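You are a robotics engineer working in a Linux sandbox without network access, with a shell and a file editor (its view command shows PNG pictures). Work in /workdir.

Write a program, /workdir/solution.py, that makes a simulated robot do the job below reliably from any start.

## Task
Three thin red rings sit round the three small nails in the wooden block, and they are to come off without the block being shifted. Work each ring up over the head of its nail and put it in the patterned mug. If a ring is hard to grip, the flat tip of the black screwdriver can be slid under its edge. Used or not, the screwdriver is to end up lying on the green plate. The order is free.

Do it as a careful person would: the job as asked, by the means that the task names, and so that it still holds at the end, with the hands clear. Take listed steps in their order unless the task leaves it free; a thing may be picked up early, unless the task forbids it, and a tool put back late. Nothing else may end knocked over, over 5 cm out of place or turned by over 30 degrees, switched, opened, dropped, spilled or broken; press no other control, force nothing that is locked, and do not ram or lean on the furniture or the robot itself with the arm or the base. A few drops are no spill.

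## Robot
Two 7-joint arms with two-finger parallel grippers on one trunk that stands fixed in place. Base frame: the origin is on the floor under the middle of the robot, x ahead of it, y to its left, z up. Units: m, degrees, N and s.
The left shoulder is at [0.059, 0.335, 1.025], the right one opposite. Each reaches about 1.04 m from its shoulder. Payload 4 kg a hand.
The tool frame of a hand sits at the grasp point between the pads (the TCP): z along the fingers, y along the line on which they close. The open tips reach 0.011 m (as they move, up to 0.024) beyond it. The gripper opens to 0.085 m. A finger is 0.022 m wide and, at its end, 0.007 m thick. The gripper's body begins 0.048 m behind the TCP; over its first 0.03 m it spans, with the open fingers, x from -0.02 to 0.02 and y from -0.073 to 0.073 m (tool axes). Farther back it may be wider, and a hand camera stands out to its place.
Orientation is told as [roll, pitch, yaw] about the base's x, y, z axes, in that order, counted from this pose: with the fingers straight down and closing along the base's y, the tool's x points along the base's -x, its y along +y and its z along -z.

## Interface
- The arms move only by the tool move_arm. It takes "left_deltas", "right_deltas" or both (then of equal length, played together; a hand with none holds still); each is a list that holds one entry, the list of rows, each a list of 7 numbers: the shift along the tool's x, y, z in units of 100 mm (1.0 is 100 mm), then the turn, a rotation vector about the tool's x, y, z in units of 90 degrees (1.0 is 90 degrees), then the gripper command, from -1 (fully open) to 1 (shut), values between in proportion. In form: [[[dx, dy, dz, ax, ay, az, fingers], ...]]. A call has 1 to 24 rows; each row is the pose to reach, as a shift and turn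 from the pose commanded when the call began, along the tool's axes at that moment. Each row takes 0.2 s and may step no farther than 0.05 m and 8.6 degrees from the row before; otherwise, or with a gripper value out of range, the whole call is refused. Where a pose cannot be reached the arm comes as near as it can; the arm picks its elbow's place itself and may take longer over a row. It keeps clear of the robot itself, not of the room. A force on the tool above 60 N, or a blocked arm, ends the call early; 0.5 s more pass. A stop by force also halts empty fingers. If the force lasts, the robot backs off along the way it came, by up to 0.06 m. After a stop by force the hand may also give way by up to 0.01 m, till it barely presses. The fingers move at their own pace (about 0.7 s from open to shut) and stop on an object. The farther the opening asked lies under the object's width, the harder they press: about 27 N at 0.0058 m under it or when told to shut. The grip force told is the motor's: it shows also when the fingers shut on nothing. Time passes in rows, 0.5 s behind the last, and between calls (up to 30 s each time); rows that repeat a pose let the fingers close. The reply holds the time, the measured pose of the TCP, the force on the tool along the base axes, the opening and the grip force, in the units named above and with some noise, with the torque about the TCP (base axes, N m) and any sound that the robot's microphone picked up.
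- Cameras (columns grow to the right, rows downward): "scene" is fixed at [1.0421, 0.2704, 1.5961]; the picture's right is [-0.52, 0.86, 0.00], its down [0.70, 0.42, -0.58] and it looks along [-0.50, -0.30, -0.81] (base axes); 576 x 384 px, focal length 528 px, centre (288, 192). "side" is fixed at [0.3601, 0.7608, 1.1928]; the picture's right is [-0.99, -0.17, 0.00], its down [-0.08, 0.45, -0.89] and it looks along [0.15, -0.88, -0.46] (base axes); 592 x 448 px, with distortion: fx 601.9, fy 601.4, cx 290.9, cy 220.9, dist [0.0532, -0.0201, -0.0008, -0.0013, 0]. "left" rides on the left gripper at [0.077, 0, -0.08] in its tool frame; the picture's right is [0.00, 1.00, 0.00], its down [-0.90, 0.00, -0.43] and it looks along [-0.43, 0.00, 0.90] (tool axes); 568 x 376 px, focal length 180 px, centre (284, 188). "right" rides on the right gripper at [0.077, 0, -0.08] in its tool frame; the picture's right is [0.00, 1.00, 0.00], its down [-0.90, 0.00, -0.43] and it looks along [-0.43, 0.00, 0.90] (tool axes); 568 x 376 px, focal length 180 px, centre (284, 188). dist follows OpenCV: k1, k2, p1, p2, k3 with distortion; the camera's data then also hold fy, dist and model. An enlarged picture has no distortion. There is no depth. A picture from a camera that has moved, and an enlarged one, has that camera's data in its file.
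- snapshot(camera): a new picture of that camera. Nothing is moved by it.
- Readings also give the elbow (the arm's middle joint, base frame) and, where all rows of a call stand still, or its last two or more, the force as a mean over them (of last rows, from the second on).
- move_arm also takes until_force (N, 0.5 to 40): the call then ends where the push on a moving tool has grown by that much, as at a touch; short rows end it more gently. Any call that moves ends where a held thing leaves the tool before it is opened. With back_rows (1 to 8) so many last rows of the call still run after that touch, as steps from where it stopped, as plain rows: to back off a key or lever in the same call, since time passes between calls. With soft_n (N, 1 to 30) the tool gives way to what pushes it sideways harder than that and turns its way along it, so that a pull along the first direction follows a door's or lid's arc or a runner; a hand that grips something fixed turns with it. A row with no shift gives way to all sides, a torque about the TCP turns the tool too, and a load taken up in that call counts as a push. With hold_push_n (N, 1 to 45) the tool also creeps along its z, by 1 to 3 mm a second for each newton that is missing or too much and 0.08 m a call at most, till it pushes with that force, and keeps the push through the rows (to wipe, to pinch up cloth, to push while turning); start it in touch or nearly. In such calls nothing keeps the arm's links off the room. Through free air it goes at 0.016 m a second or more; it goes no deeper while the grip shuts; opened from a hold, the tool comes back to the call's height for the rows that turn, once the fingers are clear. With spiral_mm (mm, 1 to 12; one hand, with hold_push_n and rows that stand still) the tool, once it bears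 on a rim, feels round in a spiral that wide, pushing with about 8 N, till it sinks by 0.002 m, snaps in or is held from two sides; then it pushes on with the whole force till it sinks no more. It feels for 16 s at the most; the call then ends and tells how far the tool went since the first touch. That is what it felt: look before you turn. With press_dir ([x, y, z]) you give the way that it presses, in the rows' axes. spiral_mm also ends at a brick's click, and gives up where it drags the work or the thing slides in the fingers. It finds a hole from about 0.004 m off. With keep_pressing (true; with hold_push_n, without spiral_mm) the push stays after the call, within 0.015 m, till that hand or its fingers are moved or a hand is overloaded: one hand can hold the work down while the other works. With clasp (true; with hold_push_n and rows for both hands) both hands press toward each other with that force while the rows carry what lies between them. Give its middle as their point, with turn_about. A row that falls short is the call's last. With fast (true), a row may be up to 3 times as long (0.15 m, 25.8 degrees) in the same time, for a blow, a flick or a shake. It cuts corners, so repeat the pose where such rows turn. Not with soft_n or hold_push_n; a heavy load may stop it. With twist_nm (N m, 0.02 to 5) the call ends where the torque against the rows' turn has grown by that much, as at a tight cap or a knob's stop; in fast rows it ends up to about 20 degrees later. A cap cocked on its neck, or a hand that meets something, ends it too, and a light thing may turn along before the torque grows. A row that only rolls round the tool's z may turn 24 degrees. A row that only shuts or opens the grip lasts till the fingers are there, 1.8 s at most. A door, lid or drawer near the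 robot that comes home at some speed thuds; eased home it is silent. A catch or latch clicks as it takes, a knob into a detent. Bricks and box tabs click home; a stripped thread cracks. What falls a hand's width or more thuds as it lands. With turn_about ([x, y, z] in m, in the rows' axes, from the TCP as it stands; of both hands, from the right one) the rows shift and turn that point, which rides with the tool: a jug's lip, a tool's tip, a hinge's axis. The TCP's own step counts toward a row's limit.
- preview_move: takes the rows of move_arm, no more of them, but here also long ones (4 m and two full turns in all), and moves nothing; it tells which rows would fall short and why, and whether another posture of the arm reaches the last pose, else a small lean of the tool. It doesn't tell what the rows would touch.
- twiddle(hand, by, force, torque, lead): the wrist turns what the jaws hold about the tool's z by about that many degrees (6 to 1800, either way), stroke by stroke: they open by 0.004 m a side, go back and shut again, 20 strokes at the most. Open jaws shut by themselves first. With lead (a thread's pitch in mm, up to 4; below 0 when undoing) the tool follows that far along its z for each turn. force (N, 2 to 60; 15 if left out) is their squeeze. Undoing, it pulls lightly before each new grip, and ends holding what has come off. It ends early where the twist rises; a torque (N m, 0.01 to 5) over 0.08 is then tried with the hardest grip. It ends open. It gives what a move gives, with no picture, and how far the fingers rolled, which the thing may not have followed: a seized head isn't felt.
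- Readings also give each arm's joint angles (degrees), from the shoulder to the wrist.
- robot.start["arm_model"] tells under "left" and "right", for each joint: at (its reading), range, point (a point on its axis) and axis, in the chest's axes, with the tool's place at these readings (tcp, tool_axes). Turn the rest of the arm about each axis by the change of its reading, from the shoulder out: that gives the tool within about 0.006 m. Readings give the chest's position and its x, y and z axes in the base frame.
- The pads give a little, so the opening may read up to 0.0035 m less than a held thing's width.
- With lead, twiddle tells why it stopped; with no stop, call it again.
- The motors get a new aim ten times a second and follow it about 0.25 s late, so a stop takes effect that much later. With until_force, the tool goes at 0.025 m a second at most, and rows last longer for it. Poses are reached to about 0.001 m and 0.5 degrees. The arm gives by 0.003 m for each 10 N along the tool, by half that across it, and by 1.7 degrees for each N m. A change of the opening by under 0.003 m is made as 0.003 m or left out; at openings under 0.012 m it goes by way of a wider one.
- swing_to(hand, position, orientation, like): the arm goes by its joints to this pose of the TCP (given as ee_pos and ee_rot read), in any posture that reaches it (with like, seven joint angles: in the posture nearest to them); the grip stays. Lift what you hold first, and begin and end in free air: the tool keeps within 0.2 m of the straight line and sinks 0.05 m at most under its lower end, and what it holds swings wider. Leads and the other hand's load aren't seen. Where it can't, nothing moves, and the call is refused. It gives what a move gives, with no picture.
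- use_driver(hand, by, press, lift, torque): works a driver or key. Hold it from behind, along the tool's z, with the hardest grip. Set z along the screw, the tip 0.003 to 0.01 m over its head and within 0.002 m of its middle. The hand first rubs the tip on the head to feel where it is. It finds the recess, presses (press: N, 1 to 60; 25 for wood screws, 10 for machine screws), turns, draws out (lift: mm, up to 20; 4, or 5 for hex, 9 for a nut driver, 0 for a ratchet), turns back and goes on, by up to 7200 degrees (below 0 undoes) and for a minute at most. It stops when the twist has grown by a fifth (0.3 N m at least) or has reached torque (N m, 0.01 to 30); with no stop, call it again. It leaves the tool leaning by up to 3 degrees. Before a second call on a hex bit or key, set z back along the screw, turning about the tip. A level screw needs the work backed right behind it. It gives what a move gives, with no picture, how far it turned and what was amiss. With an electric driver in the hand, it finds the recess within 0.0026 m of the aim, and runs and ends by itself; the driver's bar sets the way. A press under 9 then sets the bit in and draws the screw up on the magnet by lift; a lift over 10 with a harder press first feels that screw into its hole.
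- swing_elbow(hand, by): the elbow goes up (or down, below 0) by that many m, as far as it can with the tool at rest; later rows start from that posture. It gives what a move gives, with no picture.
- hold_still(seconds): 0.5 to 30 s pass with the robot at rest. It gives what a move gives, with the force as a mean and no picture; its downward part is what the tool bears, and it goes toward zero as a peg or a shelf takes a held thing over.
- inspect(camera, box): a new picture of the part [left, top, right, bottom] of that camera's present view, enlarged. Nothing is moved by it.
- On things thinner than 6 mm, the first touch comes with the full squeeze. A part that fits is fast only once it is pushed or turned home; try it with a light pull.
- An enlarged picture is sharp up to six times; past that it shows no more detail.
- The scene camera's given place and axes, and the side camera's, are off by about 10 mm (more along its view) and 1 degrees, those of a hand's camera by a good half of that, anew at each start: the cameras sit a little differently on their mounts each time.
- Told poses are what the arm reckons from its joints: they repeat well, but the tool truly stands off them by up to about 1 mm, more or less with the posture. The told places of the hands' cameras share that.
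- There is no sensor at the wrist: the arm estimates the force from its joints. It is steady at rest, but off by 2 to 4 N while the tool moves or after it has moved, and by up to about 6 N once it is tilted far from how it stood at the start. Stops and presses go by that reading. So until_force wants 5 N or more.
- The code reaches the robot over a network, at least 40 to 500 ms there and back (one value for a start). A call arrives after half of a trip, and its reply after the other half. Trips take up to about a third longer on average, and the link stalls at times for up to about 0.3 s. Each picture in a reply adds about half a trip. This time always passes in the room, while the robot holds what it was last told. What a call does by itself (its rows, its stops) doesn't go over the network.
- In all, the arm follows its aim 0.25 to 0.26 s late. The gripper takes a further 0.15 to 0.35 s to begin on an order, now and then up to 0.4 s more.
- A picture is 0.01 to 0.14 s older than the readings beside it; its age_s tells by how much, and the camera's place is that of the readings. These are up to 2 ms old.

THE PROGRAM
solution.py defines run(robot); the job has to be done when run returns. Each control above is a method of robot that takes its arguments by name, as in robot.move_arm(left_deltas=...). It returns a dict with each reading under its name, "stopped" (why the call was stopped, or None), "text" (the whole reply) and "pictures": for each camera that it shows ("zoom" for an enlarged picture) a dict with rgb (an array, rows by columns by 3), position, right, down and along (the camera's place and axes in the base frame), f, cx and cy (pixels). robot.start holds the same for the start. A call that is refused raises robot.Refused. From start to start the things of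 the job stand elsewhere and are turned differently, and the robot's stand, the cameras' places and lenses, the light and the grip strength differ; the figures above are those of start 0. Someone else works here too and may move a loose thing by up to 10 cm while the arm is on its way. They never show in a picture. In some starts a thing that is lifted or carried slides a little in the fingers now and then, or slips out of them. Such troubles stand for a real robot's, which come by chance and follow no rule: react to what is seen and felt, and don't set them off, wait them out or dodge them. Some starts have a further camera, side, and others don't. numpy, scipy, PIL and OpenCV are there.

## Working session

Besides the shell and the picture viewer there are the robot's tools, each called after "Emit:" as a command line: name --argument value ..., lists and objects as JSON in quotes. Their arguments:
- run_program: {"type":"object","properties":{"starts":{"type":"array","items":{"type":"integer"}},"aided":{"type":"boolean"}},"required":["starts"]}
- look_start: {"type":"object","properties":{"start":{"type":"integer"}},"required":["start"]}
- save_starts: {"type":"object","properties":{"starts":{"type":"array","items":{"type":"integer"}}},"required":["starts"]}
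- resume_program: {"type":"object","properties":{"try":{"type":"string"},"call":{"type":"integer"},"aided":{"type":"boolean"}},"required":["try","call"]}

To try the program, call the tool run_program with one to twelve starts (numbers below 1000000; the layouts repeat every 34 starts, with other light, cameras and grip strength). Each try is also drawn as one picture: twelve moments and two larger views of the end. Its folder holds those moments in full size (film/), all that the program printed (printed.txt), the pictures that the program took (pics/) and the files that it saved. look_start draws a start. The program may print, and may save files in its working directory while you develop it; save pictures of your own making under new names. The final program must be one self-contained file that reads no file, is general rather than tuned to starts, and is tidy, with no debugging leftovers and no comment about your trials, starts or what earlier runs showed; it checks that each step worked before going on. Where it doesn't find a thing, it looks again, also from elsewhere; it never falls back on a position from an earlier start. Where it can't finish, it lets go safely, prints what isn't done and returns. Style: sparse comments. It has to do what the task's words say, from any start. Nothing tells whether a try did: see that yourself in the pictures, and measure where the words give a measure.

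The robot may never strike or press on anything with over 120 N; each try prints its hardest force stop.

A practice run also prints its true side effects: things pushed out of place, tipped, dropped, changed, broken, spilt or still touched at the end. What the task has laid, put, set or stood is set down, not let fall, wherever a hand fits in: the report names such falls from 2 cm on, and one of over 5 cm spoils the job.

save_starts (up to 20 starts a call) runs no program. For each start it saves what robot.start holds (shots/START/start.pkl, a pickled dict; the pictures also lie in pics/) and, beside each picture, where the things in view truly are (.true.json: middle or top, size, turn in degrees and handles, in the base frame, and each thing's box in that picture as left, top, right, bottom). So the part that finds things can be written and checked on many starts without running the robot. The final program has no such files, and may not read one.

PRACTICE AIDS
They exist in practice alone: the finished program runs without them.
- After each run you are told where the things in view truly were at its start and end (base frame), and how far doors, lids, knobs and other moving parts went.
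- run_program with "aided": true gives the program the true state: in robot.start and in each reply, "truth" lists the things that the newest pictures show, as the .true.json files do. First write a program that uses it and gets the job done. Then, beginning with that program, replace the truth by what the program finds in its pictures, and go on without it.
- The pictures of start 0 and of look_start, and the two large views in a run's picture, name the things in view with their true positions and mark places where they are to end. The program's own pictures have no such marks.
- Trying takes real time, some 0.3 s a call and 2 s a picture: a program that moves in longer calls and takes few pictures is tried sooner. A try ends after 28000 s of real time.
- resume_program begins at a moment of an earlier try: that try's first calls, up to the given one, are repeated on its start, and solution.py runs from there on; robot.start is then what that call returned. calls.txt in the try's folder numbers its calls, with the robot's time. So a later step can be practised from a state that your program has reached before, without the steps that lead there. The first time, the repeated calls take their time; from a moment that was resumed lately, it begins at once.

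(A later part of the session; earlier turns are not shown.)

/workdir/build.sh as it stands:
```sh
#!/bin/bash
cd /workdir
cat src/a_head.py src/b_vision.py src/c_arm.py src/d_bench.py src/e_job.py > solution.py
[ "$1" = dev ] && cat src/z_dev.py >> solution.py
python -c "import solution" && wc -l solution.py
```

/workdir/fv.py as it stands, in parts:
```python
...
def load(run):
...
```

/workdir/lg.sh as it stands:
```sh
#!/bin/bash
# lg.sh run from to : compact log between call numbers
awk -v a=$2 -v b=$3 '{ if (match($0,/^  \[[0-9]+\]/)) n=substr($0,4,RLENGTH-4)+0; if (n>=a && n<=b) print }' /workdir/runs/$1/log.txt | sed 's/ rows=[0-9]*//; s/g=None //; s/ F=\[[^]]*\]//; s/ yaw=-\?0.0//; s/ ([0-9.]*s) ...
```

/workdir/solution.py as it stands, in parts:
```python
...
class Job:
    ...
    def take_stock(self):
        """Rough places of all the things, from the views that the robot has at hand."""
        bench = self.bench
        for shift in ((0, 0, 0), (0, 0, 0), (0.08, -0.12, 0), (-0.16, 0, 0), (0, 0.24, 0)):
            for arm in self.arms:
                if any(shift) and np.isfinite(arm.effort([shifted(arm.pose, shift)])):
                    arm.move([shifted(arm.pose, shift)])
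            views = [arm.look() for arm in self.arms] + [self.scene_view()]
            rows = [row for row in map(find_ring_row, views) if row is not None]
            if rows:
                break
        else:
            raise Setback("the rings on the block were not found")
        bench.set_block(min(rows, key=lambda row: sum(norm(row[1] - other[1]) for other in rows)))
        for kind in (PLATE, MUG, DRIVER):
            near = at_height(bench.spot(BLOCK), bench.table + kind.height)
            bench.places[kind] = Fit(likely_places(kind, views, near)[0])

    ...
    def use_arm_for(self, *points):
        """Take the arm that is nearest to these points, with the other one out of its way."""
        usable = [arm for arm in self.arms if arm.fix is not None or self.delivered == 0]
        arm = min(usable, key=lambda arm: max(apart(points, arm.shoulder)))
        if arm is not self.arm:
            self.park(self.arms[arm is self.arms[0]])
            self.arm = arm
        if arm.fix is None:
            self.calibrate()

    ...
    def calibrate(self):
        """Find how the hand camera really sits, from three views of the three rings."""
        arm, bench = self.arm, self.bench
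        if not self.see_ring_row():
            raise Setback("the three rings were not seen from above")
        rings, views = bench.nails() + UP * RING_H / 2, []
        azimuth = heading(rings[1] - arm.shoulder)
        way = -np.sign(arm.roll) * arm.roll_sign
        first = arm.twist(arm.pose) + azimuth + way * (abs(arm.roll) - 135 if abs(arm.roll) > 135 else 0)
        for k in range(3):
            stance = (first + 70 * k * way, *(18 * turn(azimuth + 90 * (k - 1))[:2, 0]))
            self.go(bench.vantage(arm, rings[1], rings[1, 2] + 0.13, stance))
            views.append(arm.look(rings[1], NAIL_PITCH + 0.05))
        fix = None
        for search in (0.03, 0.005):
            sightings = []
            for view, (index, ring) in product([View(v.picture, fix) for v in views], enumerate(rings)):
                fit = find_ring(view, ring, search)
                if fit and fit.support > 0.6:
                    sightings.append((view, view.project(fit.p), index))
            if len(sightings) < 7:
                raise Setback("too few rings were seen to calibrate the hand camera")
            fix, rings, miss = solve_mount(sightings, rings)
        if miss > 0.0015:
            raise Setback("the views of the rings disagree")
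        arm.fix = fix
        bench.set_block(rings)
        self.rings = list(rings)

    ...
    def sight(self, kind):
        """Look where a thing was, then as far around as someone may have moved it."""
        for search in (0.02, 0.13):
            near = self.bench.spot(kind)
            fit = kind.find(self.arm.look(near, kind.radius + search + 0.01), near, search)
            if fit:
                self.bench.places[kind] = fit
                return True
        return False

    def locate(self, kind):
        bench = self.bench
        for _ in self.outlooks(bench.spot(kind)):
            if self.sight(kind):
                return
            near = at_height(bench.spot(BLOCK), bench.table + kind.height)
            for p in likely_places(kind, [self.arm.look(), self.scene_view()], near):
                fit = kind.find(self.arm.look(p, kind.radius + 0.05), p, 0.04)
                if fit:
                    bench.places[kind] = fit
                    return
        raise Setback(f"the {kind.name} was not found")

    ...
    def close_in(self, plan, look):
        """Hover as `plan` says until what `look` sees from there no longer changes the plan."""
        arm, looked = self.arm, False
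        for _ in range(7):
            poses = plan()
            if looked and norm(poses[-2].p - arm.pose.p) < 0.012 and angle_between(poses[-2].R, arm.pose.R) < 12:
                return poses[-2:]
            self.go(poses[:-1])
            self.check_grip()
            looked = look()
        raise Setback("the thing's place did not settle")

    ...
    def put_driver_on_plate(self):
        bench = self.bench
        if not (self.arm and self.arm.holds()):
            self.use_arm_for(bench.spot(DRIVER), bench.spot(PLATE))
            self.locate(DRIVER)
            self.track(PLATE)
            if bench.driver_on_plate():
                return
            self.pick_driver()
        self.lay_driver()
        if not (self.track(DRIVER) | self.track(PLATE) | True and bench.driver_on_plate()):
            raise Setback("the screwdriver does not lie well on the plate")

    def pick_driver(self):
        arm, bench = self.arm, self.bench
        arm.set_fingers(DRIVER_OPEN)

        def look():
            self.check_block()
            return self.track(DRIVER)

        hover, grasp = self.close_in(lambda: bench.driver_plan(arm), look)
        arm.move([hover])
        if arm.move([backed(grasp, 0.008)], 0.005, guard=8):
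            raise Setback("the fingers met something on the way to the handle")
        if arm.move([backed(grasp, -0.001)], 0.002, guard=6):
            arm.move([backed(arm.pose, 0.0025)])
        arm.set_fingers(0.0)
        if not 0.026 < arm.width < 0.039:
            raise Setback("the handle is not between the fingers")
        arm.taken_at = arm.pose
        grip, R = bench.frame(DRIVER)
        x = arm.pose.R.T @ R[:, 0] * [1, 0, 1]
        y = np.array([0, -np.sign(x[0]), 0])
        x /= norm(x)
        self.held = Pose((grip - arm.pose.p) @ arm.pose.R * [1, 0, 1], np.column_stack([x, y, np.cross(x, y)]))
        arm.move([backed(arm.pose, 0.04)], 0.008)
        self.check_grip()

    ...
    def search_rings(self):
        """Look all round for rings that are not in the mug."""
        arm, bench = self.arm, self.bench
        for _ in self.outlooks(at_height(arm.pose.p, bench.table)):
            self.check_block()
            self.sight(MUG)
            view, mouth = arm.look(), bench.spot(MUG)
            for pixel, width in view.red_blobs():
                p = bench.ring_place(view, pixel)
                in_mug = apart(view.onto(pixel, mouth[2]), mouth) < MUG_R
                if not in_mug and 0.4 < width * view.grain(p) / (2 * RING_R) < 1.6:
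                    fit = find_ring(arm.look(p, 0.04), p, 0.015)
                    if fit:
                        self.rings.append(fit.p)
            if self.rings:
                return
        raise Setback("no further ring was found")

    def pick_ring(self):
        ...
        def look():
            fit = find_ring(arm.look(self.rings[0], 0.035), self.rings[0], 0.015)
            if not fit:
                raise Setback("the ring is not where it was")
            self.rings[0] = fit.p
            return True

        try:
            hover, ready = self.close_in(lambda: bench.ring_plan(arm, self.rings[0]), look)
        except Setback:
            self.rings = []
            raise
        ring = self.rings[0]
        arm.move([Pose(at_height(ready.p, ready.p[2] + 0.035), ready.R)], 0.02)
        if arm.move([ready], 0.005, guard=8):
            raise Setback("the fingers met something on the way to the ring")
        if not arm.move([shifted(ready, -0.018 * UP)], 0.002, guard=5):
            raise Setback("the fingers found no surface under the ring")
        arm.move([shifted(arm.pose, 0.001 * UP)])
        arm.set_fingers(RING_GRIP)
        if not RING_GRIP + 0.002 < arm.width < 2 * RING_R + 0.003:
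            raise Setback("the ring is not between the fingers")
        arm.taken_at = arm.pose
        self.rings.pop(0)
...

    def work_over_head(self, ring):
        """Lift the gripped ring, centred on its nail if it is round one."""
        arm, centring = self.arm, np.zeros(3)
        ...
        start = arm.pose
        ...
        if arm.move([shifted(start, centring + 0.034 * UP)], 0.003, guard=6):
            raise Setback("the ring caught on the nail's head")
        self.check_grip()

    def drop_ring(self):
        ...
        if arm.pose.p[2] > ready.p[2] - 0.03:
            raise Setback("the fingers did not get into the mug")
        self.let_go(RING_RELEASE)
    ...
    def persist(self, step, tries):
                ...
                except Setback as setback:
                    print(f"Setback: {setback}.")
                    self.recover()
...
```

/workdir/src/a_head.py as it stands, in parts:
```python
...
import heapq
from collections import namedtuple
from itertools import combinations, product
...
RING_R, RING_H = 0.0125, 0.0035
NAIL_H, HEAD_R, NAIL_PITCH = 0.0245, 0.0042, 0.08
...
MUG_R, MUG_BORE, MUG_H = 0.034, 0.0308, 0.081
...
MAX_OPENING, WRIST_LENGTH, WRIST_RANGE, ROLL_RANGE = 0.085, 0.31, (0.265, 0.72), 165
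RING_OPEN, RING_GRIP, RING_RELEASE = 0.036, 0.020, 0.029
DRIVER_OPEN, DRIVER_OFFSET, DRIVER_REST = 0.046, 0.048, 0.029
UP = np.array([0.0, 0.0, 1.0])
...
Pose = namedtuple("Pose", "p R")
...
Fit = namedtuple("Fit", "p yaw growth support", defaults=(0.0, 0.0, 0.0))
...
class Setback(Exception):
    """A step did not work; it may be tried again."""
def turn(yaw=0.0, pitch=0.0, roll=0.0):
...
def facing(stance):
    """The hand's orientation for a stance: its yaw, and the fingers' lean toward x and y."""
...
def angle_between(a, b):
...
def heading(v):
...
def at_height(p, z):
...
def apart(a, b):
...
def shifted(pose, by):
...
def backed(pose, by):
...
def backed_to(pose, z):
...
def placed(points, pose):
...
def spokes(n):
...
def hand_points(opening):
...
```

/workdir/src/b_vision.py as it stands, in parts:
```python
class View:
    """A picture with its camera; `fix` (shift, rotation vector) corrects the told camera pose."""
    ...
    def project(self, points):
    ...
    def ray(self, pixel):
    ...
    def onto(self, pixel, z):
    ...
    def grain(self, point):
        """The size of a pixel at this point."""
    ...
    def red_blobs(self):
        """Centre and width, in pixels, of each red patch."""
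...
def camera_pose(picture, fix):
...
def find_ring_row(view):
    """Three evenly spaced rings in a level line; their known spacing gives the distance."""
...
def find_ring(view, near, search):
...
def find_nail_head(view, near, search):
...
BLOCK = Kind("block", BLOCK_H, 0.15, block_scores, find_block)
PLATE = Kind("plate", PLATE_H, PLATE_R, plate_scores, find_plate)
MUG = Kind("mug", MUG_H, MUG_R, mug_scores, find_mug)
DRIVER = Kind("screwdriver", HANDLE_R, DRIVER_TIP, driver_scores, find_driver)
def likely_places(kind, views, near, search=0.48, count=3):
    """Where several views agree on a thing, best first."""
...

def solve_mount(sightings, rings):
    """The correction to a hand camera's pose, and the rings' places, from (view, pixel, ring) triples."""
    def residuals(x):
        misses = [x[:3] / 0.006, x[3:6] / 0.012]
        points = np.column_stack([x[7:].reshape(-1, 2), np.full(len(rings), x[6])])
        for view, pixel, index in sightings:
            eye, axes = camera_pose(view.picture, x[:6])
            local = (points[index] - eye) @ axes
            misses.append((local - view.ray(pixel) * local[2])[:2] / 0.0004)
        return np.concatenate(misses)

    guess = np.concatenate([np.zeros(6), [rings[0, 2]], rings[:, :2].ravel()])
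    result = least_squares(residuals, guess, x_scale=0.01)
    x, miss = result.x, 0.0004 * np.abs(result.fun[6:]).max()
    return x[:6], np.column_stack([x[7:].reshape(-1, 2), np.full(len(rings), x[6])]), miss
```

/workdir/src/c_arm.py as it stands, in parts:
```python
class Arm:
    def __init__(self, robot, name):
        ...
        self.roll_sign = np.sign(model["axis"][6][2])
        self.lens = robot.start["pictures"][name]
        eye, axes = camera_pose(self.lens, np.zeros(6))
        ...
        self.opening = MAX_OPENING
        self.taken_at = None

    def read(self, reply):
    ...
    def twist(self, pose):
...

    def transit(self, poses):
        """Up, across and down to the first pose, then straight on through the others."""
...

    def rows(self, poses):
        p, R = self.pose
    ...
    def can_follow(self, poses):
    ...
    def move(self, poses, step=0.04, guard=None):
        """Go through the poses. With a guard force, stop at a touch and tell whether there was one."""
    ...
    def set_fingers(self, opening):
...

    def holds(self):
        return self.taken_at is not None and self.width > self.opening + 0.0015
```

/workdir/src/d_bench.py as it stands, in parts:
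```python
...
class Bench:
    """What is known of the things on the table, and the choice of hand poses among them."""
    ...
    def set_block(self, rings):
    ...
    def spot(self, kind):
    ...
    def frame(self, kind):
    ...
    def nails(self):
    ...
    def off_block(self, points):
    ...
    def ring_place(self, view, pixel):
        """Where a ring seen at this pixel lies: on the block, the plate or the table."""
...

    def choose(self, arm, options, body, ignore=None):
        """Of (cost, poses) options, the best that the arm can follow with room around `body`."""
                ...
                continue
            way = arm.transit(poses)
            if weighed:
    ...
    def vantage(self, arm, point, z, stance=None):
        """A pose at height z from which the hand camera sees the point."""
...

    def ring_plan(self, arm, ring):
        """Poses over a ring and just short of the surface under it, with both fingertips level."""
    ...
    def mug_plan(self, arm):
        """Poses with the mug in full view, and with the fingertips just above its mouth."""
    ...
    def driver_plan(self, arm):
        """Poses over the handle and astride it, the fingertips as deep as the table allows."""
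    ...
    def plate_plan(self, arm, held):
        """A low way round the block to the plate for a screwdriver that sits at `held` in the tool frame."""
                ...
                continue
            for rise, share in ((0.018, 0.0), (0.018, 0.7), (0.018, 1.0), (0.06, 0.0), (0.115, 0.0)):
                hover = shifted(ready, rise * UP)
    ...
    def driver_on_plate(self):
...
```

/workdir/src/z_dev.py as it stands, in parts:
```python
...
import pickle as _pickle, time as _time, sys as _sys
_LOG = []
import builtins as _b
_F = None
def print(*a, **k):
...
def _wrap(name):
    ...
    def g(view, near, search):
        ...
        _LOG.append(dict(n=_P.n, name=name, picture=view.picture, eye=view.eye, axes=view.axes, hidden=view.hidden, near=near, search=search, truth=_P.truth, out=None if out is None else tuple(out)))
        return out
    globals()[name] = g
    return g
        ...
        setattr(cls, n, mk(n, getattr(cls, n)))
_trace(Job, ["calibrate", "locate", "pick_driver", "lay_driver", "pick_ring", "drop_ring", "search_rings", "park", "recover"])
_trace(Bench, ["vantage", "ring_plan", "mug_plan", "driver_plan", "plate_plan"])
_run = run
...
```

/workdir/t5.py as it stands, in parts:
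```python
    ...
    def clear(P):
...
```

View /workdir/runs/011_start3/film.png

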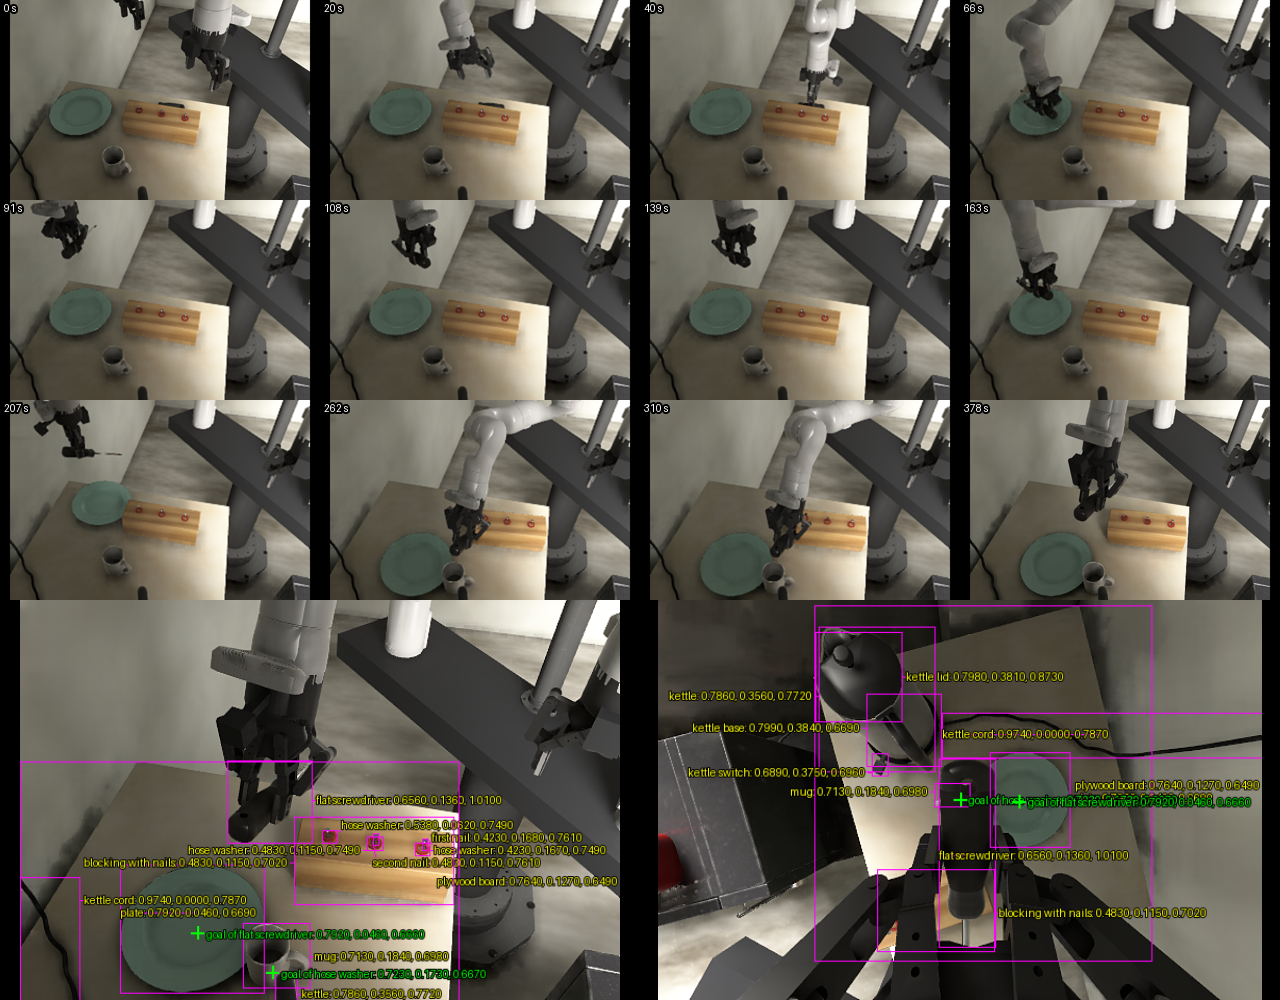

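```bash
cd /workdir && ./lg.sh 011_start3 130 290 130 | grep -v "None$" | grep -v "vantage\|preview" | head -70
```

```text
locate ['plate']
  [132] t=163.3 r p=[0.7382, -0.1397, 0.8254] r=[0.0, -0.1, -75.4] w=0.0315 f=28.5 j7=105.8
  [144] t=169.3 r p=[0.7374, -0.1404, 0.9384] r=[0.5, -0.1, -74.9] w=0.0315 f=28.2 j7=89.6
  [146] t=172.0 r p=[0.6662, -0.1213, 0.9478] r=[0.1, 0.0, -80.4] w=0.0315 f=28.9 j7=107.6
  [147] find_plate s=0.02 -> [ 0.748  -0.1843  0.6799] gr=-3.2 sup=0.67 ERR [-3.   3.7]
  plate_plan: [ 0.7355 -0.1377  0.7138] stance [-75.   0.  -0.]
  [149] t=176.9 r p=[0.7347, -0.1366, 0.7318] r=[-0.1, -0.3, -74.7] w=0.0315 f=28.9 j7=109.0
locate ['plate']
  [152] t=179.7 r p=[0.7348, -0.1369, 0.824] r=[-0.2, -0.4, -74.8] w=0.0315 f=28.9 j7=106.2
  [160] t=187.4 r p=[0.7135, -0.1555, 0.9488] r=[-0.1, 0.0, 140.0] w=0.0315 f=28.8 j7=-38.5
  [161] find_plate s=0.02 -> [ 0.7521 -0.1873  0.6799] gr=-3.1 sup=0.90 ERR [2.1 0.7]
  plate_plan: [ 0.7179 -0.2215  0.7138] stance [45.  0.  0.]
  [163] t=195.4 r p=[0.7215, -0.2166, 0.7312] r=[0.2, -0.2, 58.6] w=0.0315 f=28.7 j7=-103.2
  [164] t=196.7 r p=[0.7181, -0.2209, 0.7318] r=[-0.1, -0.6, 45.3] w=0.0315 f=29.1 j7=-114.7
locate ['plate']
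  [167] t=199.4 r p=[0.7178, -0.2219, 0.8251] r=[-0.1, -0.5, 44.8] w=0.0315 f=28.8 j7=-116.4
  [169] t=205.5 r p=[0.7084, -0.1913, 0.9474] r=[0.1, 0.1, 166.6] w=0.0315 f=29.2 j7=-4.5
  [170] t=206.7 r p=[0.707, -0.1861, 0.948] r=[0.0, -0.2, -179.9] w=0.0315 f=28.9 j7=8.1
  [172] find_plate s=0.13 -> [ 0.6683 -0.1846  0.6799] gr=-2.9 sup=0.78 ERR [3.3 0.4]
  plate_plan: [ 0.6925 -0.1427  0.7138] stance [-120.   -0.   -0.]
  [174] t=213.8 r p=[0.6929, -0.1424, 0.732] r=[0.0, -0.5, -120.2] w=0.0315 f=29.0 j7=73.0
locate ['plate']
  [177] t=216.6 r p=[0.6927, -0.1428, 0.8252] r=[0.0, -0.2, -119.9] w=0.0315 f=28.6 j7=71.8
  [179] t=220.0 r p=[0.6449, -0.2232, 0.9477] r=[0.0, -0.2, -119.9] w=0.0315 f=28.5 j7=84.9
  [180] find_plate s=0.02 -> [ 0.6554 -0.1776  0.6799] gr=-3.0 sup=0.85 ERR [0.4 0.4]
  plate_plan: [ 0.6795 -0.1357  0.7138] stance [-120.   -0.   -0.]
  [182] t=225.7 r p=[0.6808, -0.1361, 0.7316] r=[0.1, -0.4, -120.1] w=0.0315 f=28.8 j7=74.3
  [183] find_plate s=0.02 -> [ 0.7018 -0.1478  0.6799] gr=-6.4 sup=0.50 ERR [0.8 4.2]
  plate_plan: [ 0.7143 -0.1011  0.7138] stance [-105.   -0.   -0.]
  [185] t=229.3 r p=[0.7146, -0.1014, 0.7324] r=[0.2, -0.1, -105.3] w=0.0315 f=28.8 j7=77.9
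  [186] find_plate s=0.02 -> [ 0.7327 -0.1032  0.6799] gr=-6.9 sup=0.57 ERR [0.7 5.8]
  plate_plan: [ 0.7085 -0.0613  0.7138] stance [-60.   0.  -0.]
  [188] t=233.3 r p=[0.7085, -0.0606, 0.7324] r=[-0.1, -0.3, -59.7] w=0.0315 f=29.2 j7=117.4
  [190] find_plate s=0.13 -> [ 0.7652 -0.0447  0.6799] gr=-6.3 sup=0.58 ERR [-3.8  3.3]
Setback: the thing's place did not settle.
recover []
lay_driver []
  plate_plan: [ 0.7183 -0.0333  0.7137] stance [-15.   2.   5.]
  [192] t=237.4 r p=[0.7183, -0.0332, 0.7311] r=[5.4, -0.1, -15.0] w=0.0315 f=28.9 j7=162.1
  [194] find_plate s=0.13 -> [0.7899 0.0476 0.6799] gr=-3.7 sup=0.47 ERR [-2.1  1.6]
Setback: the right arm has no clear way.
recover []
lay_driver []
Setback: the right arm has no clear way.
recover []
lay_driver []
Setback: the right arm has no clear way.
recover []
lay_driver []
Setback: the right arm has no clear way.
recover []
drop_ring []
  [195] t=241.4 r p=[0.7159, -0.0415, 0.8259] r=[5.3, -0.1, -15.2] w=0.0315 f=29.2 j7=160.8
  mug_plan: [0.7444 0.0817 0.7769] stance [-140.   12.   10.]
  [197] t=246.3 r p=[0.7076, 0.0492, 0.825] r=[0.7, 16.0, -139.5] w=0.0321 f=28.0 j7=39.1
  [198] find_mug s=0.02 -> [0.7251 0.0592 0.7389] gr=-0.0 sup=0.52 ERR [   1.6 -112.8]
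  mug_plan: [0.7241 0.0583 0.7769] stance [-140.    9.    8.]
  [200] t=248.2 r p=[0.6912, 0.032, 0.8236] r=[0.0, 12.3, -139.8] w=0.0321 f=28.9 j7=39.6
  [201] find_mug s=0.02 -> [0.7043 0.0393 0.7389] gr=-0.4 sup=0.58 ERR [ -19.2 -132.6]
  mug_plan: [0.7037 0.0387 0.7769] stance [-140.    6.    5.]
  [203] t=250.3 r p=[0.6748, 0.016, 0.8263] r=[-0.6, 7.9, -140.4] w=0.0321 f=28.3 j7=38.5
  [205] find_mug s=0.13 -> [0.7223 0.1683 0.7389] gr=-1.0 sup=0.65 ERR [-1.2 -3.6]
  mug_plan: [0.7202 0.1671 0.7769] stance [-150.   21.   12.]
  [207] t=253.5 r p=[0.6665, 0.1333, 0.8246] r=[0.7, 23.2, -149.5] w=0.0324 f=29.0 j7=25.5
locate ['mug']
  [211] t=257.8 r p=[0.6475, 0.0918, 0.9464] r=[-13.2, 13.2, -162.1] w=0.0315 f=28.7 j7=13.9
  [213] find_mug s=0.13 -> [0.7227 0.1736 0.7389] gr=-0.6 sup=0.88 ERR [-0.8  1.6]
  mug_plan: [0.7206 0.1723 0.7769] stance [-150.   21.   12.]
  [215] t=261.6 r p=[0.6682, 0.1404, 0.8265] r=[0.3, 24.0, -149.4] w=0.0321 f=28.7 j7=25.3
locate ['mug']
```

```bash
cd /workdir && python - <<'E'
import re
p='src/b_vision.py'; s=open(p).read()
i=s.index('def solve_mount')
s=s[:i]+'''def solve_mount(sightings, rings):
    """The correction to a hand camera's pose, and the rings' places, from (view, pixel, ring) triples."""
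    def places(x):
        return np.column_stack([x[7:].reshape(-1, 2), np.full(len(rings), x[6])])

    def residuals(x):
        points = places(x)
        misses = [x[:6] / 0.012, [(apart(points[0], points[2]) - 2 * NAIL_PITCH) / 0.001]]
        for view, pixel, index in sightings:
            eye, axes = camera_pose(view.picture, x[:6])
            local = (points[index] - eye) @ axes
            misses.append((local - view.ray(pixel) * local[2])[:2] / 0.0004)
        return np.concatenate(misses)

    result = least_squares(residuals, np.r_[np.zeros(6), rings[0, 2], rings[:, :2].ravel()], x_scale=0.01)
    return result.x[:6], places(result.x), 0.0004 * np.abs(result.fun[7:]).max()
'''
open(p,'w').write(s)

p='src/c_arm.py'; s=open(p).read()
a=s.index('    def transit('); b=s.index('    def rows(')
s=s[:a]+s[b:]
s=s.replace("        self.taken_at = None\n","        self.load = None\n")
s=s.replace('''    def holds(self):
        return self.taken_at is not None and self.width > self.opening + 0.0015
''','''    def grips(self):
        """Whether something keeps the fingers apart."""
        return self.width > max(self.opening + 0.0015, 0.015)

    def check_load(self):
        if self.load and not self.grips():
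            raise Setback(f"the {self.load} slipped out of the fingers")
''')
open(p,'w').write(s)

p='src/d_bench.py'; s=open(p).read()
s=s.replace("way = arm.transit(poses)","way = self.transit(arm, poses)")
s=s.replace('''    def choose(self''','''    def transit(self, arm, poses):
        """Up, across and down to the first pose, then straight on through the others."""
        if apart(arm.pose.p, poses[0].p) < 0.03:
            return poses
        z = min(max(arm.pose.p[2], poses[0].p[2]), self.cruise)
        low = [pose for pose in (arm.pose, poses[0]) if pose.p[2] < z - 0.005]
        return [Pose(at_height(pose.p, z), pose.R) for pose in low] + poses

    def choose(self''')
s=s.replace('''    def ring_plan(self''','''    def rest_plan(self, arm):
        """A pose high up in front of the arm's own shoulder."""
        options = [(abs(x - 0.33) / 0.05 + lean / 15,
                    [Pose(at_height(arm.shoulder + [x, 0, 0], self.table + 0.385), facing((yaw, lean, 0)))])
                   for x, yaw, lean in product((0.33, 0.39), range(-180, 180, 20), (0, 15))]
        return self.choose(arm, options, hand_points(arm.width))

    def ring_plan(self''')
s=s.replace("((0.018, 0.0), (0.018, 0.7), (0.018, 1.0), (0.06, 0.0), (0.115, 0.0))","((0.026, 0.0), (0.026, 0.7), (0.026, 1.0), (0.06, 0.0), (0.115, 0.0))")
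open(p,'w').write(s)
E
cat > src/e_job.py <<'E'


class Job:
    def __init__(self, robot):
        self.robot = robot
        self.arms = [Arm(robot, name) for name in ("left", "right")]
        self.arm = self.arms[0]
        self.bench = Bench()
        self.held = None
        self.rings = []
        self.delivered = 0

    def take_stock(self):
        """Rough places of all the things, from the views that the robot has at hand."""
        bench = self.bench
        for shift in ((0, 0, 0), (0, 0, 0), (0.08, -0.12, 0), (-0.16, 0, 0), (0, 0.24, 0)):
            for arm in self.arms:
                if any(shift) and arm.can_follow([shifted(arm.pose, shift)]):
                    arm.move([shifted(arm.pose, shift)])
            views = [arm.look() for arm in self.arms] + [self.scene_view()]
            rows = [row for row in map(find_ring_row, views) if row is not None]
            if rows:
                break
        else:
            raise Setback("the rings on the block were not found")
        bench.set_block(min(rows, key=lambda row: sum(norm(row[1] - other[1]) for other in rows)))
        for kind in (PLATE, MUG, DRIVER):
            near = at_height(bench.spot(BLOCK), bench.table + kind.height)
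            bench.places[kind] = Fit(likely_places(kind, views, near)[0])

    def scene_view(self):
        return View(self.robot.snapshot(camera="scene")["pictures"]["scene"])

    def use_arm_for(self, *points):
        """Take the arm that is nearest to these points, with the other one out of its way."""
        usable = [arm for arm in self.arms if arm.fix is not None or self.delivered == 0]
        self.arm = min(usable, key=lambda arm: max(apart(points, arm.shoulder)))
        self.park(self.arms[self.arm is self.arms[0]])
        if self.arm.fix is None:
            self.calibrate()

    def park(self, arm):
        self.rise(arm)
        if apart(arm.pose.p, arm.shoulder + [0.36, 0, 0]) > 0.04 or arm.pose.p[2] < self.bench.table + 0.37:
            with suppress(Setback):
                arm.move(self.bench.rest_plan(arm))

    def rise(self, arm):
        if arm.pose.p[2] < self.bench.cruise - 0.005:
            arm.move([backed_to(arm.pose, self.bench.cruise)], 0.02)

    def go(self, poses):
        self.arm.move(self.bench.transit(self.arm, poses), 0.025 if self.arm.load else 0.04)
        self.arm.check_load()

    def calibrate(self):
        """Find how the hand camera really sits, from four views of the three rings."""
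        arm, bench = self.arm, self.bench
        views = [self.see_ring_row()]
        rings = bench.nails() + UP * RING_H / 2
        azimuth = heading(rings[1] - arm.shoulder)
        way = -np.sign(arm.roll) * arm.roll_sign
        first = arm.twist(arm.pose) + azimuth + way * max(abs(arm.roll) - 135, 0)
        for k in range(3):
            stance = (first + 70 * k * way, *(18 * turn(azimuth + 90 * (k - 1))[:2, 0]))
            self.go(bench.vantage(arm, rings[1], rings[1, 2] + 0.11, stance))
            views.append(arm.look(rings[1], NAIL_PITCH + 0.05))
        fix = None
        for search in (0.03, 0.005):
            sightings = []
            for view, (index, ring) in product([View(v.picture, fix) for v in views], enumerate(rings)):
                fit = find_ring(view, ring, search)
                if fit and fit.support > 0.6:
                    sightings.append((view, view.project(fit.p), index))
            if len(sightings) < 9:
                raise Setback("too few rings were seen to calibrate the hand camera")
            fix, rings, miss = solve_mount(sightings, rings)
        if miss > 0.002:
            raise Setback("the views of the rings disagree")
        arm.fix = fix
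        bench.set_block(rings)
        self.rings = list(rings)

    def see_ring_row(self):
        for _ in self.outlooks(self.bench.spot(BLOCK)):
            view = self.arm.look(self.bench.spot(BLOCK), 0.22)
            row = find_ring_row(view)
            if row is not None:
                self.bench.set_block(row)
                return view
        raise Setback("the three rings were not seen from above")

    def outlooks(self, point):
        """Move the hand camera high over a point, then over places around the block."""
        bench, arm = self.bench, self.arm
        self.rise(arm)
        around = bench.spot(BLOCK) + 0.17 * spokes(4) @ bench.frame(BLOCK).R.T
        for target in [point] + sorted(around, key=lambda p: apart(p, point)):
            try:
                poses = bench.vantage(arm, target, bench.table + 0.27)
            except Setback:
                continue
            self.go(poses)
            yield

    def sight(self, kind):
        """Look where a thing was, then as far around as someone may have moved it."""
        for search in (0.02, 0.13):
            near = self.bench.spot(kind)
            fit = kind.find(self.arm.look(near, kind.radius + search + 0.01), near, search)
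            if fit:
                self.bench.places[kind] = fit
                return True
        return False

    def locate(self, kind):
        bench = self.bench
        for _ in self.outlooks(bench.spot(kind)):
            if self.sight(kind):
                return
            near = at_height(bench.spot(BLOCK), bench.table + kind.height)
            for p in likely_places(kind, [self.arm.look(), self.scene_view()], near):
                fit = kind.find(self.arm.look(p, kind.radius + 0.05), p, 0.04)
                if fit:
                    bench.places[kind] = fit
                    return
        raise Setback(f"the {kind.name} was not found")

    def track(self, kind):
        """Find a thing again; tell whether it was seen without moving the hand."""
        if self.sight(kind):
            return True
        self.locate(kind)
        return False

    def check_block(self):
        known = self.bench.places[BLOCK]
        if self.sight(BLOCK) and apart(known.p, self.bench.spot(BLOCK)) < 0.008:
            self.bench.places[BLOCK] = known

    def close_in(self, plan, look, slack=0.012):
        """Hover as `plan` says until what `look` sees from there no longer changes the plan."""
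        arm, seen = self.arm, False
        for _ in range(5):
            *way, hover, last = plan()
            if seen and norm(hover.p - arm.pose.p) < slack and angle_between(hover.R, arm.pose.R) < 12:
                return hover, last
            self.go(way + [hover])
            seen = look()
        raise Setback("the hand did not settle over its goal")

    def put_driver_on_plate(self):
        bench = self.bench
        if not self.arm.load:
            self.use_arm_for(bench.spot(DRIVER), bench.spot(PLATE))
            if self.driver_is_on_plate():
                return
            self.pick_driver()
        self.lay_driver()
        if not self.driver_is_on_plate():
            raise Setback("the screwdriver does not lie well on the plate")

    def driver_is_on_plate(self):
        self.locate(DRIVER)
        self.track(PLATE)
        return self.bench.driver_on_plate()

    def pick_driver(self):
        arm, bench = self.arm, self.bench
        arm.set_fingers(DRIVER_OPEN)

        def look():
            self.check_block()
            return self.track(DRIVER)

        hover, grasp = self.close_in(lambda: bench.driver_plan(arm), look)
        arm.move([hover])
        if arm.move([backed(grasp, 0.008)], 0.005, guard=8):
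            raise Setback("the fingers met something on the way to the handle")
        if arm.move([backed(grasp, -0.001)], 0.002, guard=6):
            arm.move([backed(arm.pose, 0.0025)])
        arm.set_fingers(0.0)
        if not 0.026 < arm.width < 0.039:
            raise Setback("the handle is not between the fingers")
        arm.load = DRIVER.name
        grip, R = bench.frame(DRIVER)
        x = arm.pose.R.T @ R[:, 0] * [1, 0, 1]
        y = np.array([0, -np.sign(x[0]), 0])
        x /= norm(x)
        self.held = Pose((grip - arm.pose.p) @ arm.pose.R * [1, 0, 1], np.column_stack([x, y, np.cross(x, y)]))
        arm.move([backed(arm.pose, 0.04)], 0.008)
        arm.check_load()

    def lay_driver(self):
        arm, bench = self.arm, self.bench
        _, ready = self.close_in(lambda: bench.plate_plan(arm, self.held), lambda: self.track(PLATE), 0.018)
        if not arm.move([ready], 0.004, guard=6):
            arm.move([shifted(ready, -0.015 * UP)], 0.0015, guard=5)
        arm.check_load()
        self.let_go(DRIVER_OPEN)
        self.rise(arm)

    def let_go(self, opening):
        arm = self.arm
        if arm.load == DRIVER.name:
            self.bench.places[DRIVER] = Fit(placed(self.held.p, arm.pose), heading(arm.pose.R @ self.held.R[:, 0]))
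        arm.set_fingers(opening)
        arm.load = None

    def put_ring_in_mug(self):
        bench = self.bench
        if not self.arm.load:
            self.use_arm_for(*self.rings or [bench.spot(BLOCK)], bench.spot(MUG))
            if not self.rings:
                self.search_rings()
            self.pick_ring()
        self.drop_ring()

    def search_rings(self):
        """Look all round for rings that are not in the mug."""
        arm, bench = self.arm, self.bench
        for _ in self.outlooks(at_height(arm.pose.p, bench.table)):
            self.check_block()
            self.sight(MUG)
            view, mouth = arm.look(), bench.spot(MUG)
            for pixel, width in view.red_blobs():
                p = bench.ring_place(view, pixel)
                in_mug = apart(view.onto(pixel, mouth[2]), mouth) < MUG_R
                if not in_mug and 0.4 < width * view.grain(p) / (2 * RING_R) < 1.6:
                    fit = find_ring(arm.look(p, 0.04), p, 0.015)
                    if fit:
                        self.rings.append(fit.p)
            if self.rings:
                return
        raise Setback("no further ring was found")

    def pick_ring(self):
        arm, bench = self.arm, self.bench
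        ring, *others = sorted(self.rings, key=lambda p: apart(p, bench.spot(MUG)))
        self.rings = []
        arm.set_fingers(RING_OPEN)

        def look():
            fit = find_ring(arm.look(ring, 0.035), ring, 0.015)
            if not fit:
                raise Setback("the ring is not where it was")
            ring[:] = fit.p
            return True

        _, ready = self.close_in(lambda: bench.ring_plan(arm, ring), look)
        arm.move([shifted(ready, 0.035 * UP)], 0.02)
        if arm.move([ready], 0.005, guard=8):
            raise Setback("the fingers met something on the way to the ring")
        if not arm.move([shifted(ready, -0.018 * UP)], 0.002, guard=5):
            raise Setback("the fingers found no surface under the ring")
        arm.move([shifted(arm.pose, 0.001 * UP)])
        arm.set_fingers(RING_GRIP)
        if not RING_GRIP + 0.002 < arm.width < 2 * RING_R + 0.003:
            raise Setback("the ring is not between the fingers")
        arm.load = "ring"
        self.work_over_head(ring)
        self.rings = others

    def work_over_head(self, ring):
        """Lift the gripped ring, centred on its nail if it is round one."""
        arm, centring = self.arm, np.zeros(3)
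        if self.bench.off_block(ring) < RING_H:
            view = arm.look(ring + UP * NAIL_H / 2, 0.03)
            fit = find_ring(view, ring, 0.005)
            ring = fit.p if fit else ring
            head = find_nail_head(view, ring + UP * (NAIL_H - RING_H / 2), 0.007)
            if head is not None:
                centring = at_height(head - ring, 0.0)
        start = arm.pose
        arm.move([shifted(start, 0.003 * UP), shifted(start, centring + 0.007 * UP)], 0.002)
        if arm.move([shifted(start, centring + 0.034 * UP)], 0.003, guard=6):
            arm.move([shifted(start, 0.002 * UP)], 0.003, guard=6)
            self.let_go(RING_OPEN)
            raise Setback("the ring caught on the nail's head")
        arm.check_load()

    def drop_ring(self):
        arm, bench = self.arm, self.bench
        self.rise(arm)
        _, ready = self.close_in(lambda: bench.mug_plan(arm), lambda: self.track(MUG))
        arm.move([ready], 0.012)
        arm.move([shifted(ready, -0.043 * UP)], 0.003, guard=5)
        arm.check_load()
        if arm.pose.p[2] > ready.p[2] - 0.03:
            raise Setback("the fingers did not get into the mug")
        self.let_go(RING_RELEASE)
        self.delivered += 1
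        arm.set_fingers(RING_GRIP)
        arm.move([ready], 0.008)
        self.rise(arm)

    def recover(self):
        """After a setback: unless the hand still has its load, free it and get it clear."""
        arm = self.arm
        if not (arm.load and arm.grips()):
            self.let_go(min(arm.width + 0.008, MAX_OPENING) if arm.grips() else arm.opening)
            self.rise(arm)

    def set_down(self):
        """Lower whatever is still in the hand until it rests, and leave it."""
        arm = self.arm
        if arm.load:
            with suppress(Setback):
                arm.move([Pose(at_height(arm.pose.p, self.bench.table), arm.pose.R)], 0.004, guard=5)
            self.let_go(arm.width + 0.008)
            self.rise(arm)

    def persist(self, step, tries):
        troubles = (Setback, self.robot.Refused)
        for _ in range(tries):
            try:
                step()
                return True
            except troubles as setback:
                print(f"Setback: {setback}.")
                with suppress(*troubles):
                    self.recover()
        with suppress(*troubles):
            self.set_down()
        return False


def run(robot):
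    job = Job(robot)
    job.take_stock()
    job.persist(job.put_driver_on_plate, 4)
    while job.delivered < 3 and job.persist(job.put_ring_in_mug, 4):
        pass
    job.park(job.arm)
E
sed -i 's/^from collections import namedtuple/from collections import namedtuple\nfrom contextlib import suppress/' src/a_head.py
python - <<'E'
p='/workdir/src/z_dev.py'; s=open(p).read()
s=s.replace('''        return out
    globals()[name] = g''','''        if _P.truth and name in _TRUTH_FOR:
            for t_ in _P.truth:
                if t_["name"] == key:
                    p = np.array(t_["centre"]) + {"mug": -0.016, "flat screwdriver": -0.06}.get(key, 0) * turn(t_.get("yaw") or 0)[:, 0]
                    if np.abs(p - near)[:2].max() < search: return Fit(at_height(p, near[2]), t_.get("yaw") or 0, 0, 1)
            return None
        return out
    globals()[name] = g''')
s=s.replace("_LOG = []","_LOG = []\n_TRUTH_FOR = ('find_driver', 'find_plate', 'find_mug', 'find_block')")
s=s.replace('["vantage", ','["rest_plan", "vantage", ')
s=s.replace('"search_rings", "park", "recover"','"search_rings", "recover", "set_down"')
open(p,'w').write(s)
E
./build.sh dev; python - <<'E'
import json
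t=json.load(open('/workdir/shots/0/pics/000_scene.true.json')) if __import__('os').path.exists('/workdir/shots/0/pics/000_scene.true.json') else None
print(t if t is None else json.dumps(t)[:1500])
E
ls shots/0 shots/0/pics; nproc
```

```text
1137 solution.py
{"time_s": 0.0, "things": [{"name": "hose washer", "centre": [0.516, 0.134, 0.749], "size": [0.025, 0.025, 0.004], "yaw": -135.0, "tilt": 0, "foot_top_z": [0.747, 0.75], "box": [365, 222, 378, 234]}, {"name": "mug", "centre": [0.578, 0.236, 0.698], "size": [0.098, 0.066, 0.081], "yaw": -143.0, "tilt": 0, "foot_top_z": [0.658, 0.739], "handles": [[0.542, 0.209, 0.705]], "box": [385, 263, 428, 322]}, {"name": "hose washer", "centre": [0.573, 0.078, 0.749], "size": [0.025, 0.025, 0.004], "yaw": -135.0, "tilt": 0, "foot_top_z": [0.747, 0.75], "box": [325, 231, 338, 243]}, {"name": "hose washer", "centre": [0.629, 0.021, 0.749], "size": [0.025, 0.025, 0.004], "yaw": -90.0, "tilt": 0, "foot_top_z": [0.747, 0.75], "box": [284, 240, 297, 252]}, {"name": "flat screwdriver", "centre": [0.476, 0.033, 0.673], "size": [0.214, 0.034, 0.031], "yaw": -37.0, "tilt": 0, "foot_top_z": [0.658, 0.689], "handles": [[0.428, 0.07, 0.673]], "box": [298, 190, 379, 225]}, {"name": "plate", "centre": [0.765, -0.185, 0.669], "size": [0.23, 0.23, 0.022], "yaw": 171.0, "tilt": 0, "foot_top_z": [0.658, 0.68], "box": [106, 220, 224, 325]}, {"name": "first nail", "centre": [0.516, 0.134, 0.761], "moves": "slides", "axis": [0.0, 0.0, -1.0], "now": 0.0, "shut_open": [0.0, 0.022]}, {"name": "third nail", "centre": [0.629, 0.021, 0.761], "moves": "slides", "axis": [0.0, 0.0, -1.0], "now": 0.0, "shut_open": [0.0, 0.022]}, {"name": "second nail", "centre": [0.573, 0.078, 0.761], "moves": "slides", "axis": [0.0, 0.0
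shots/0:
pics
start.pkl

shots/0/pics:
000_left.json
000_left.png
000_left.true.json
000_right.json
000_right.png
000_right.true.json
000_scene.json
000_scene.png
000_scene.true.json
000_side.json
000_side.png
000_side.true.json
2
```

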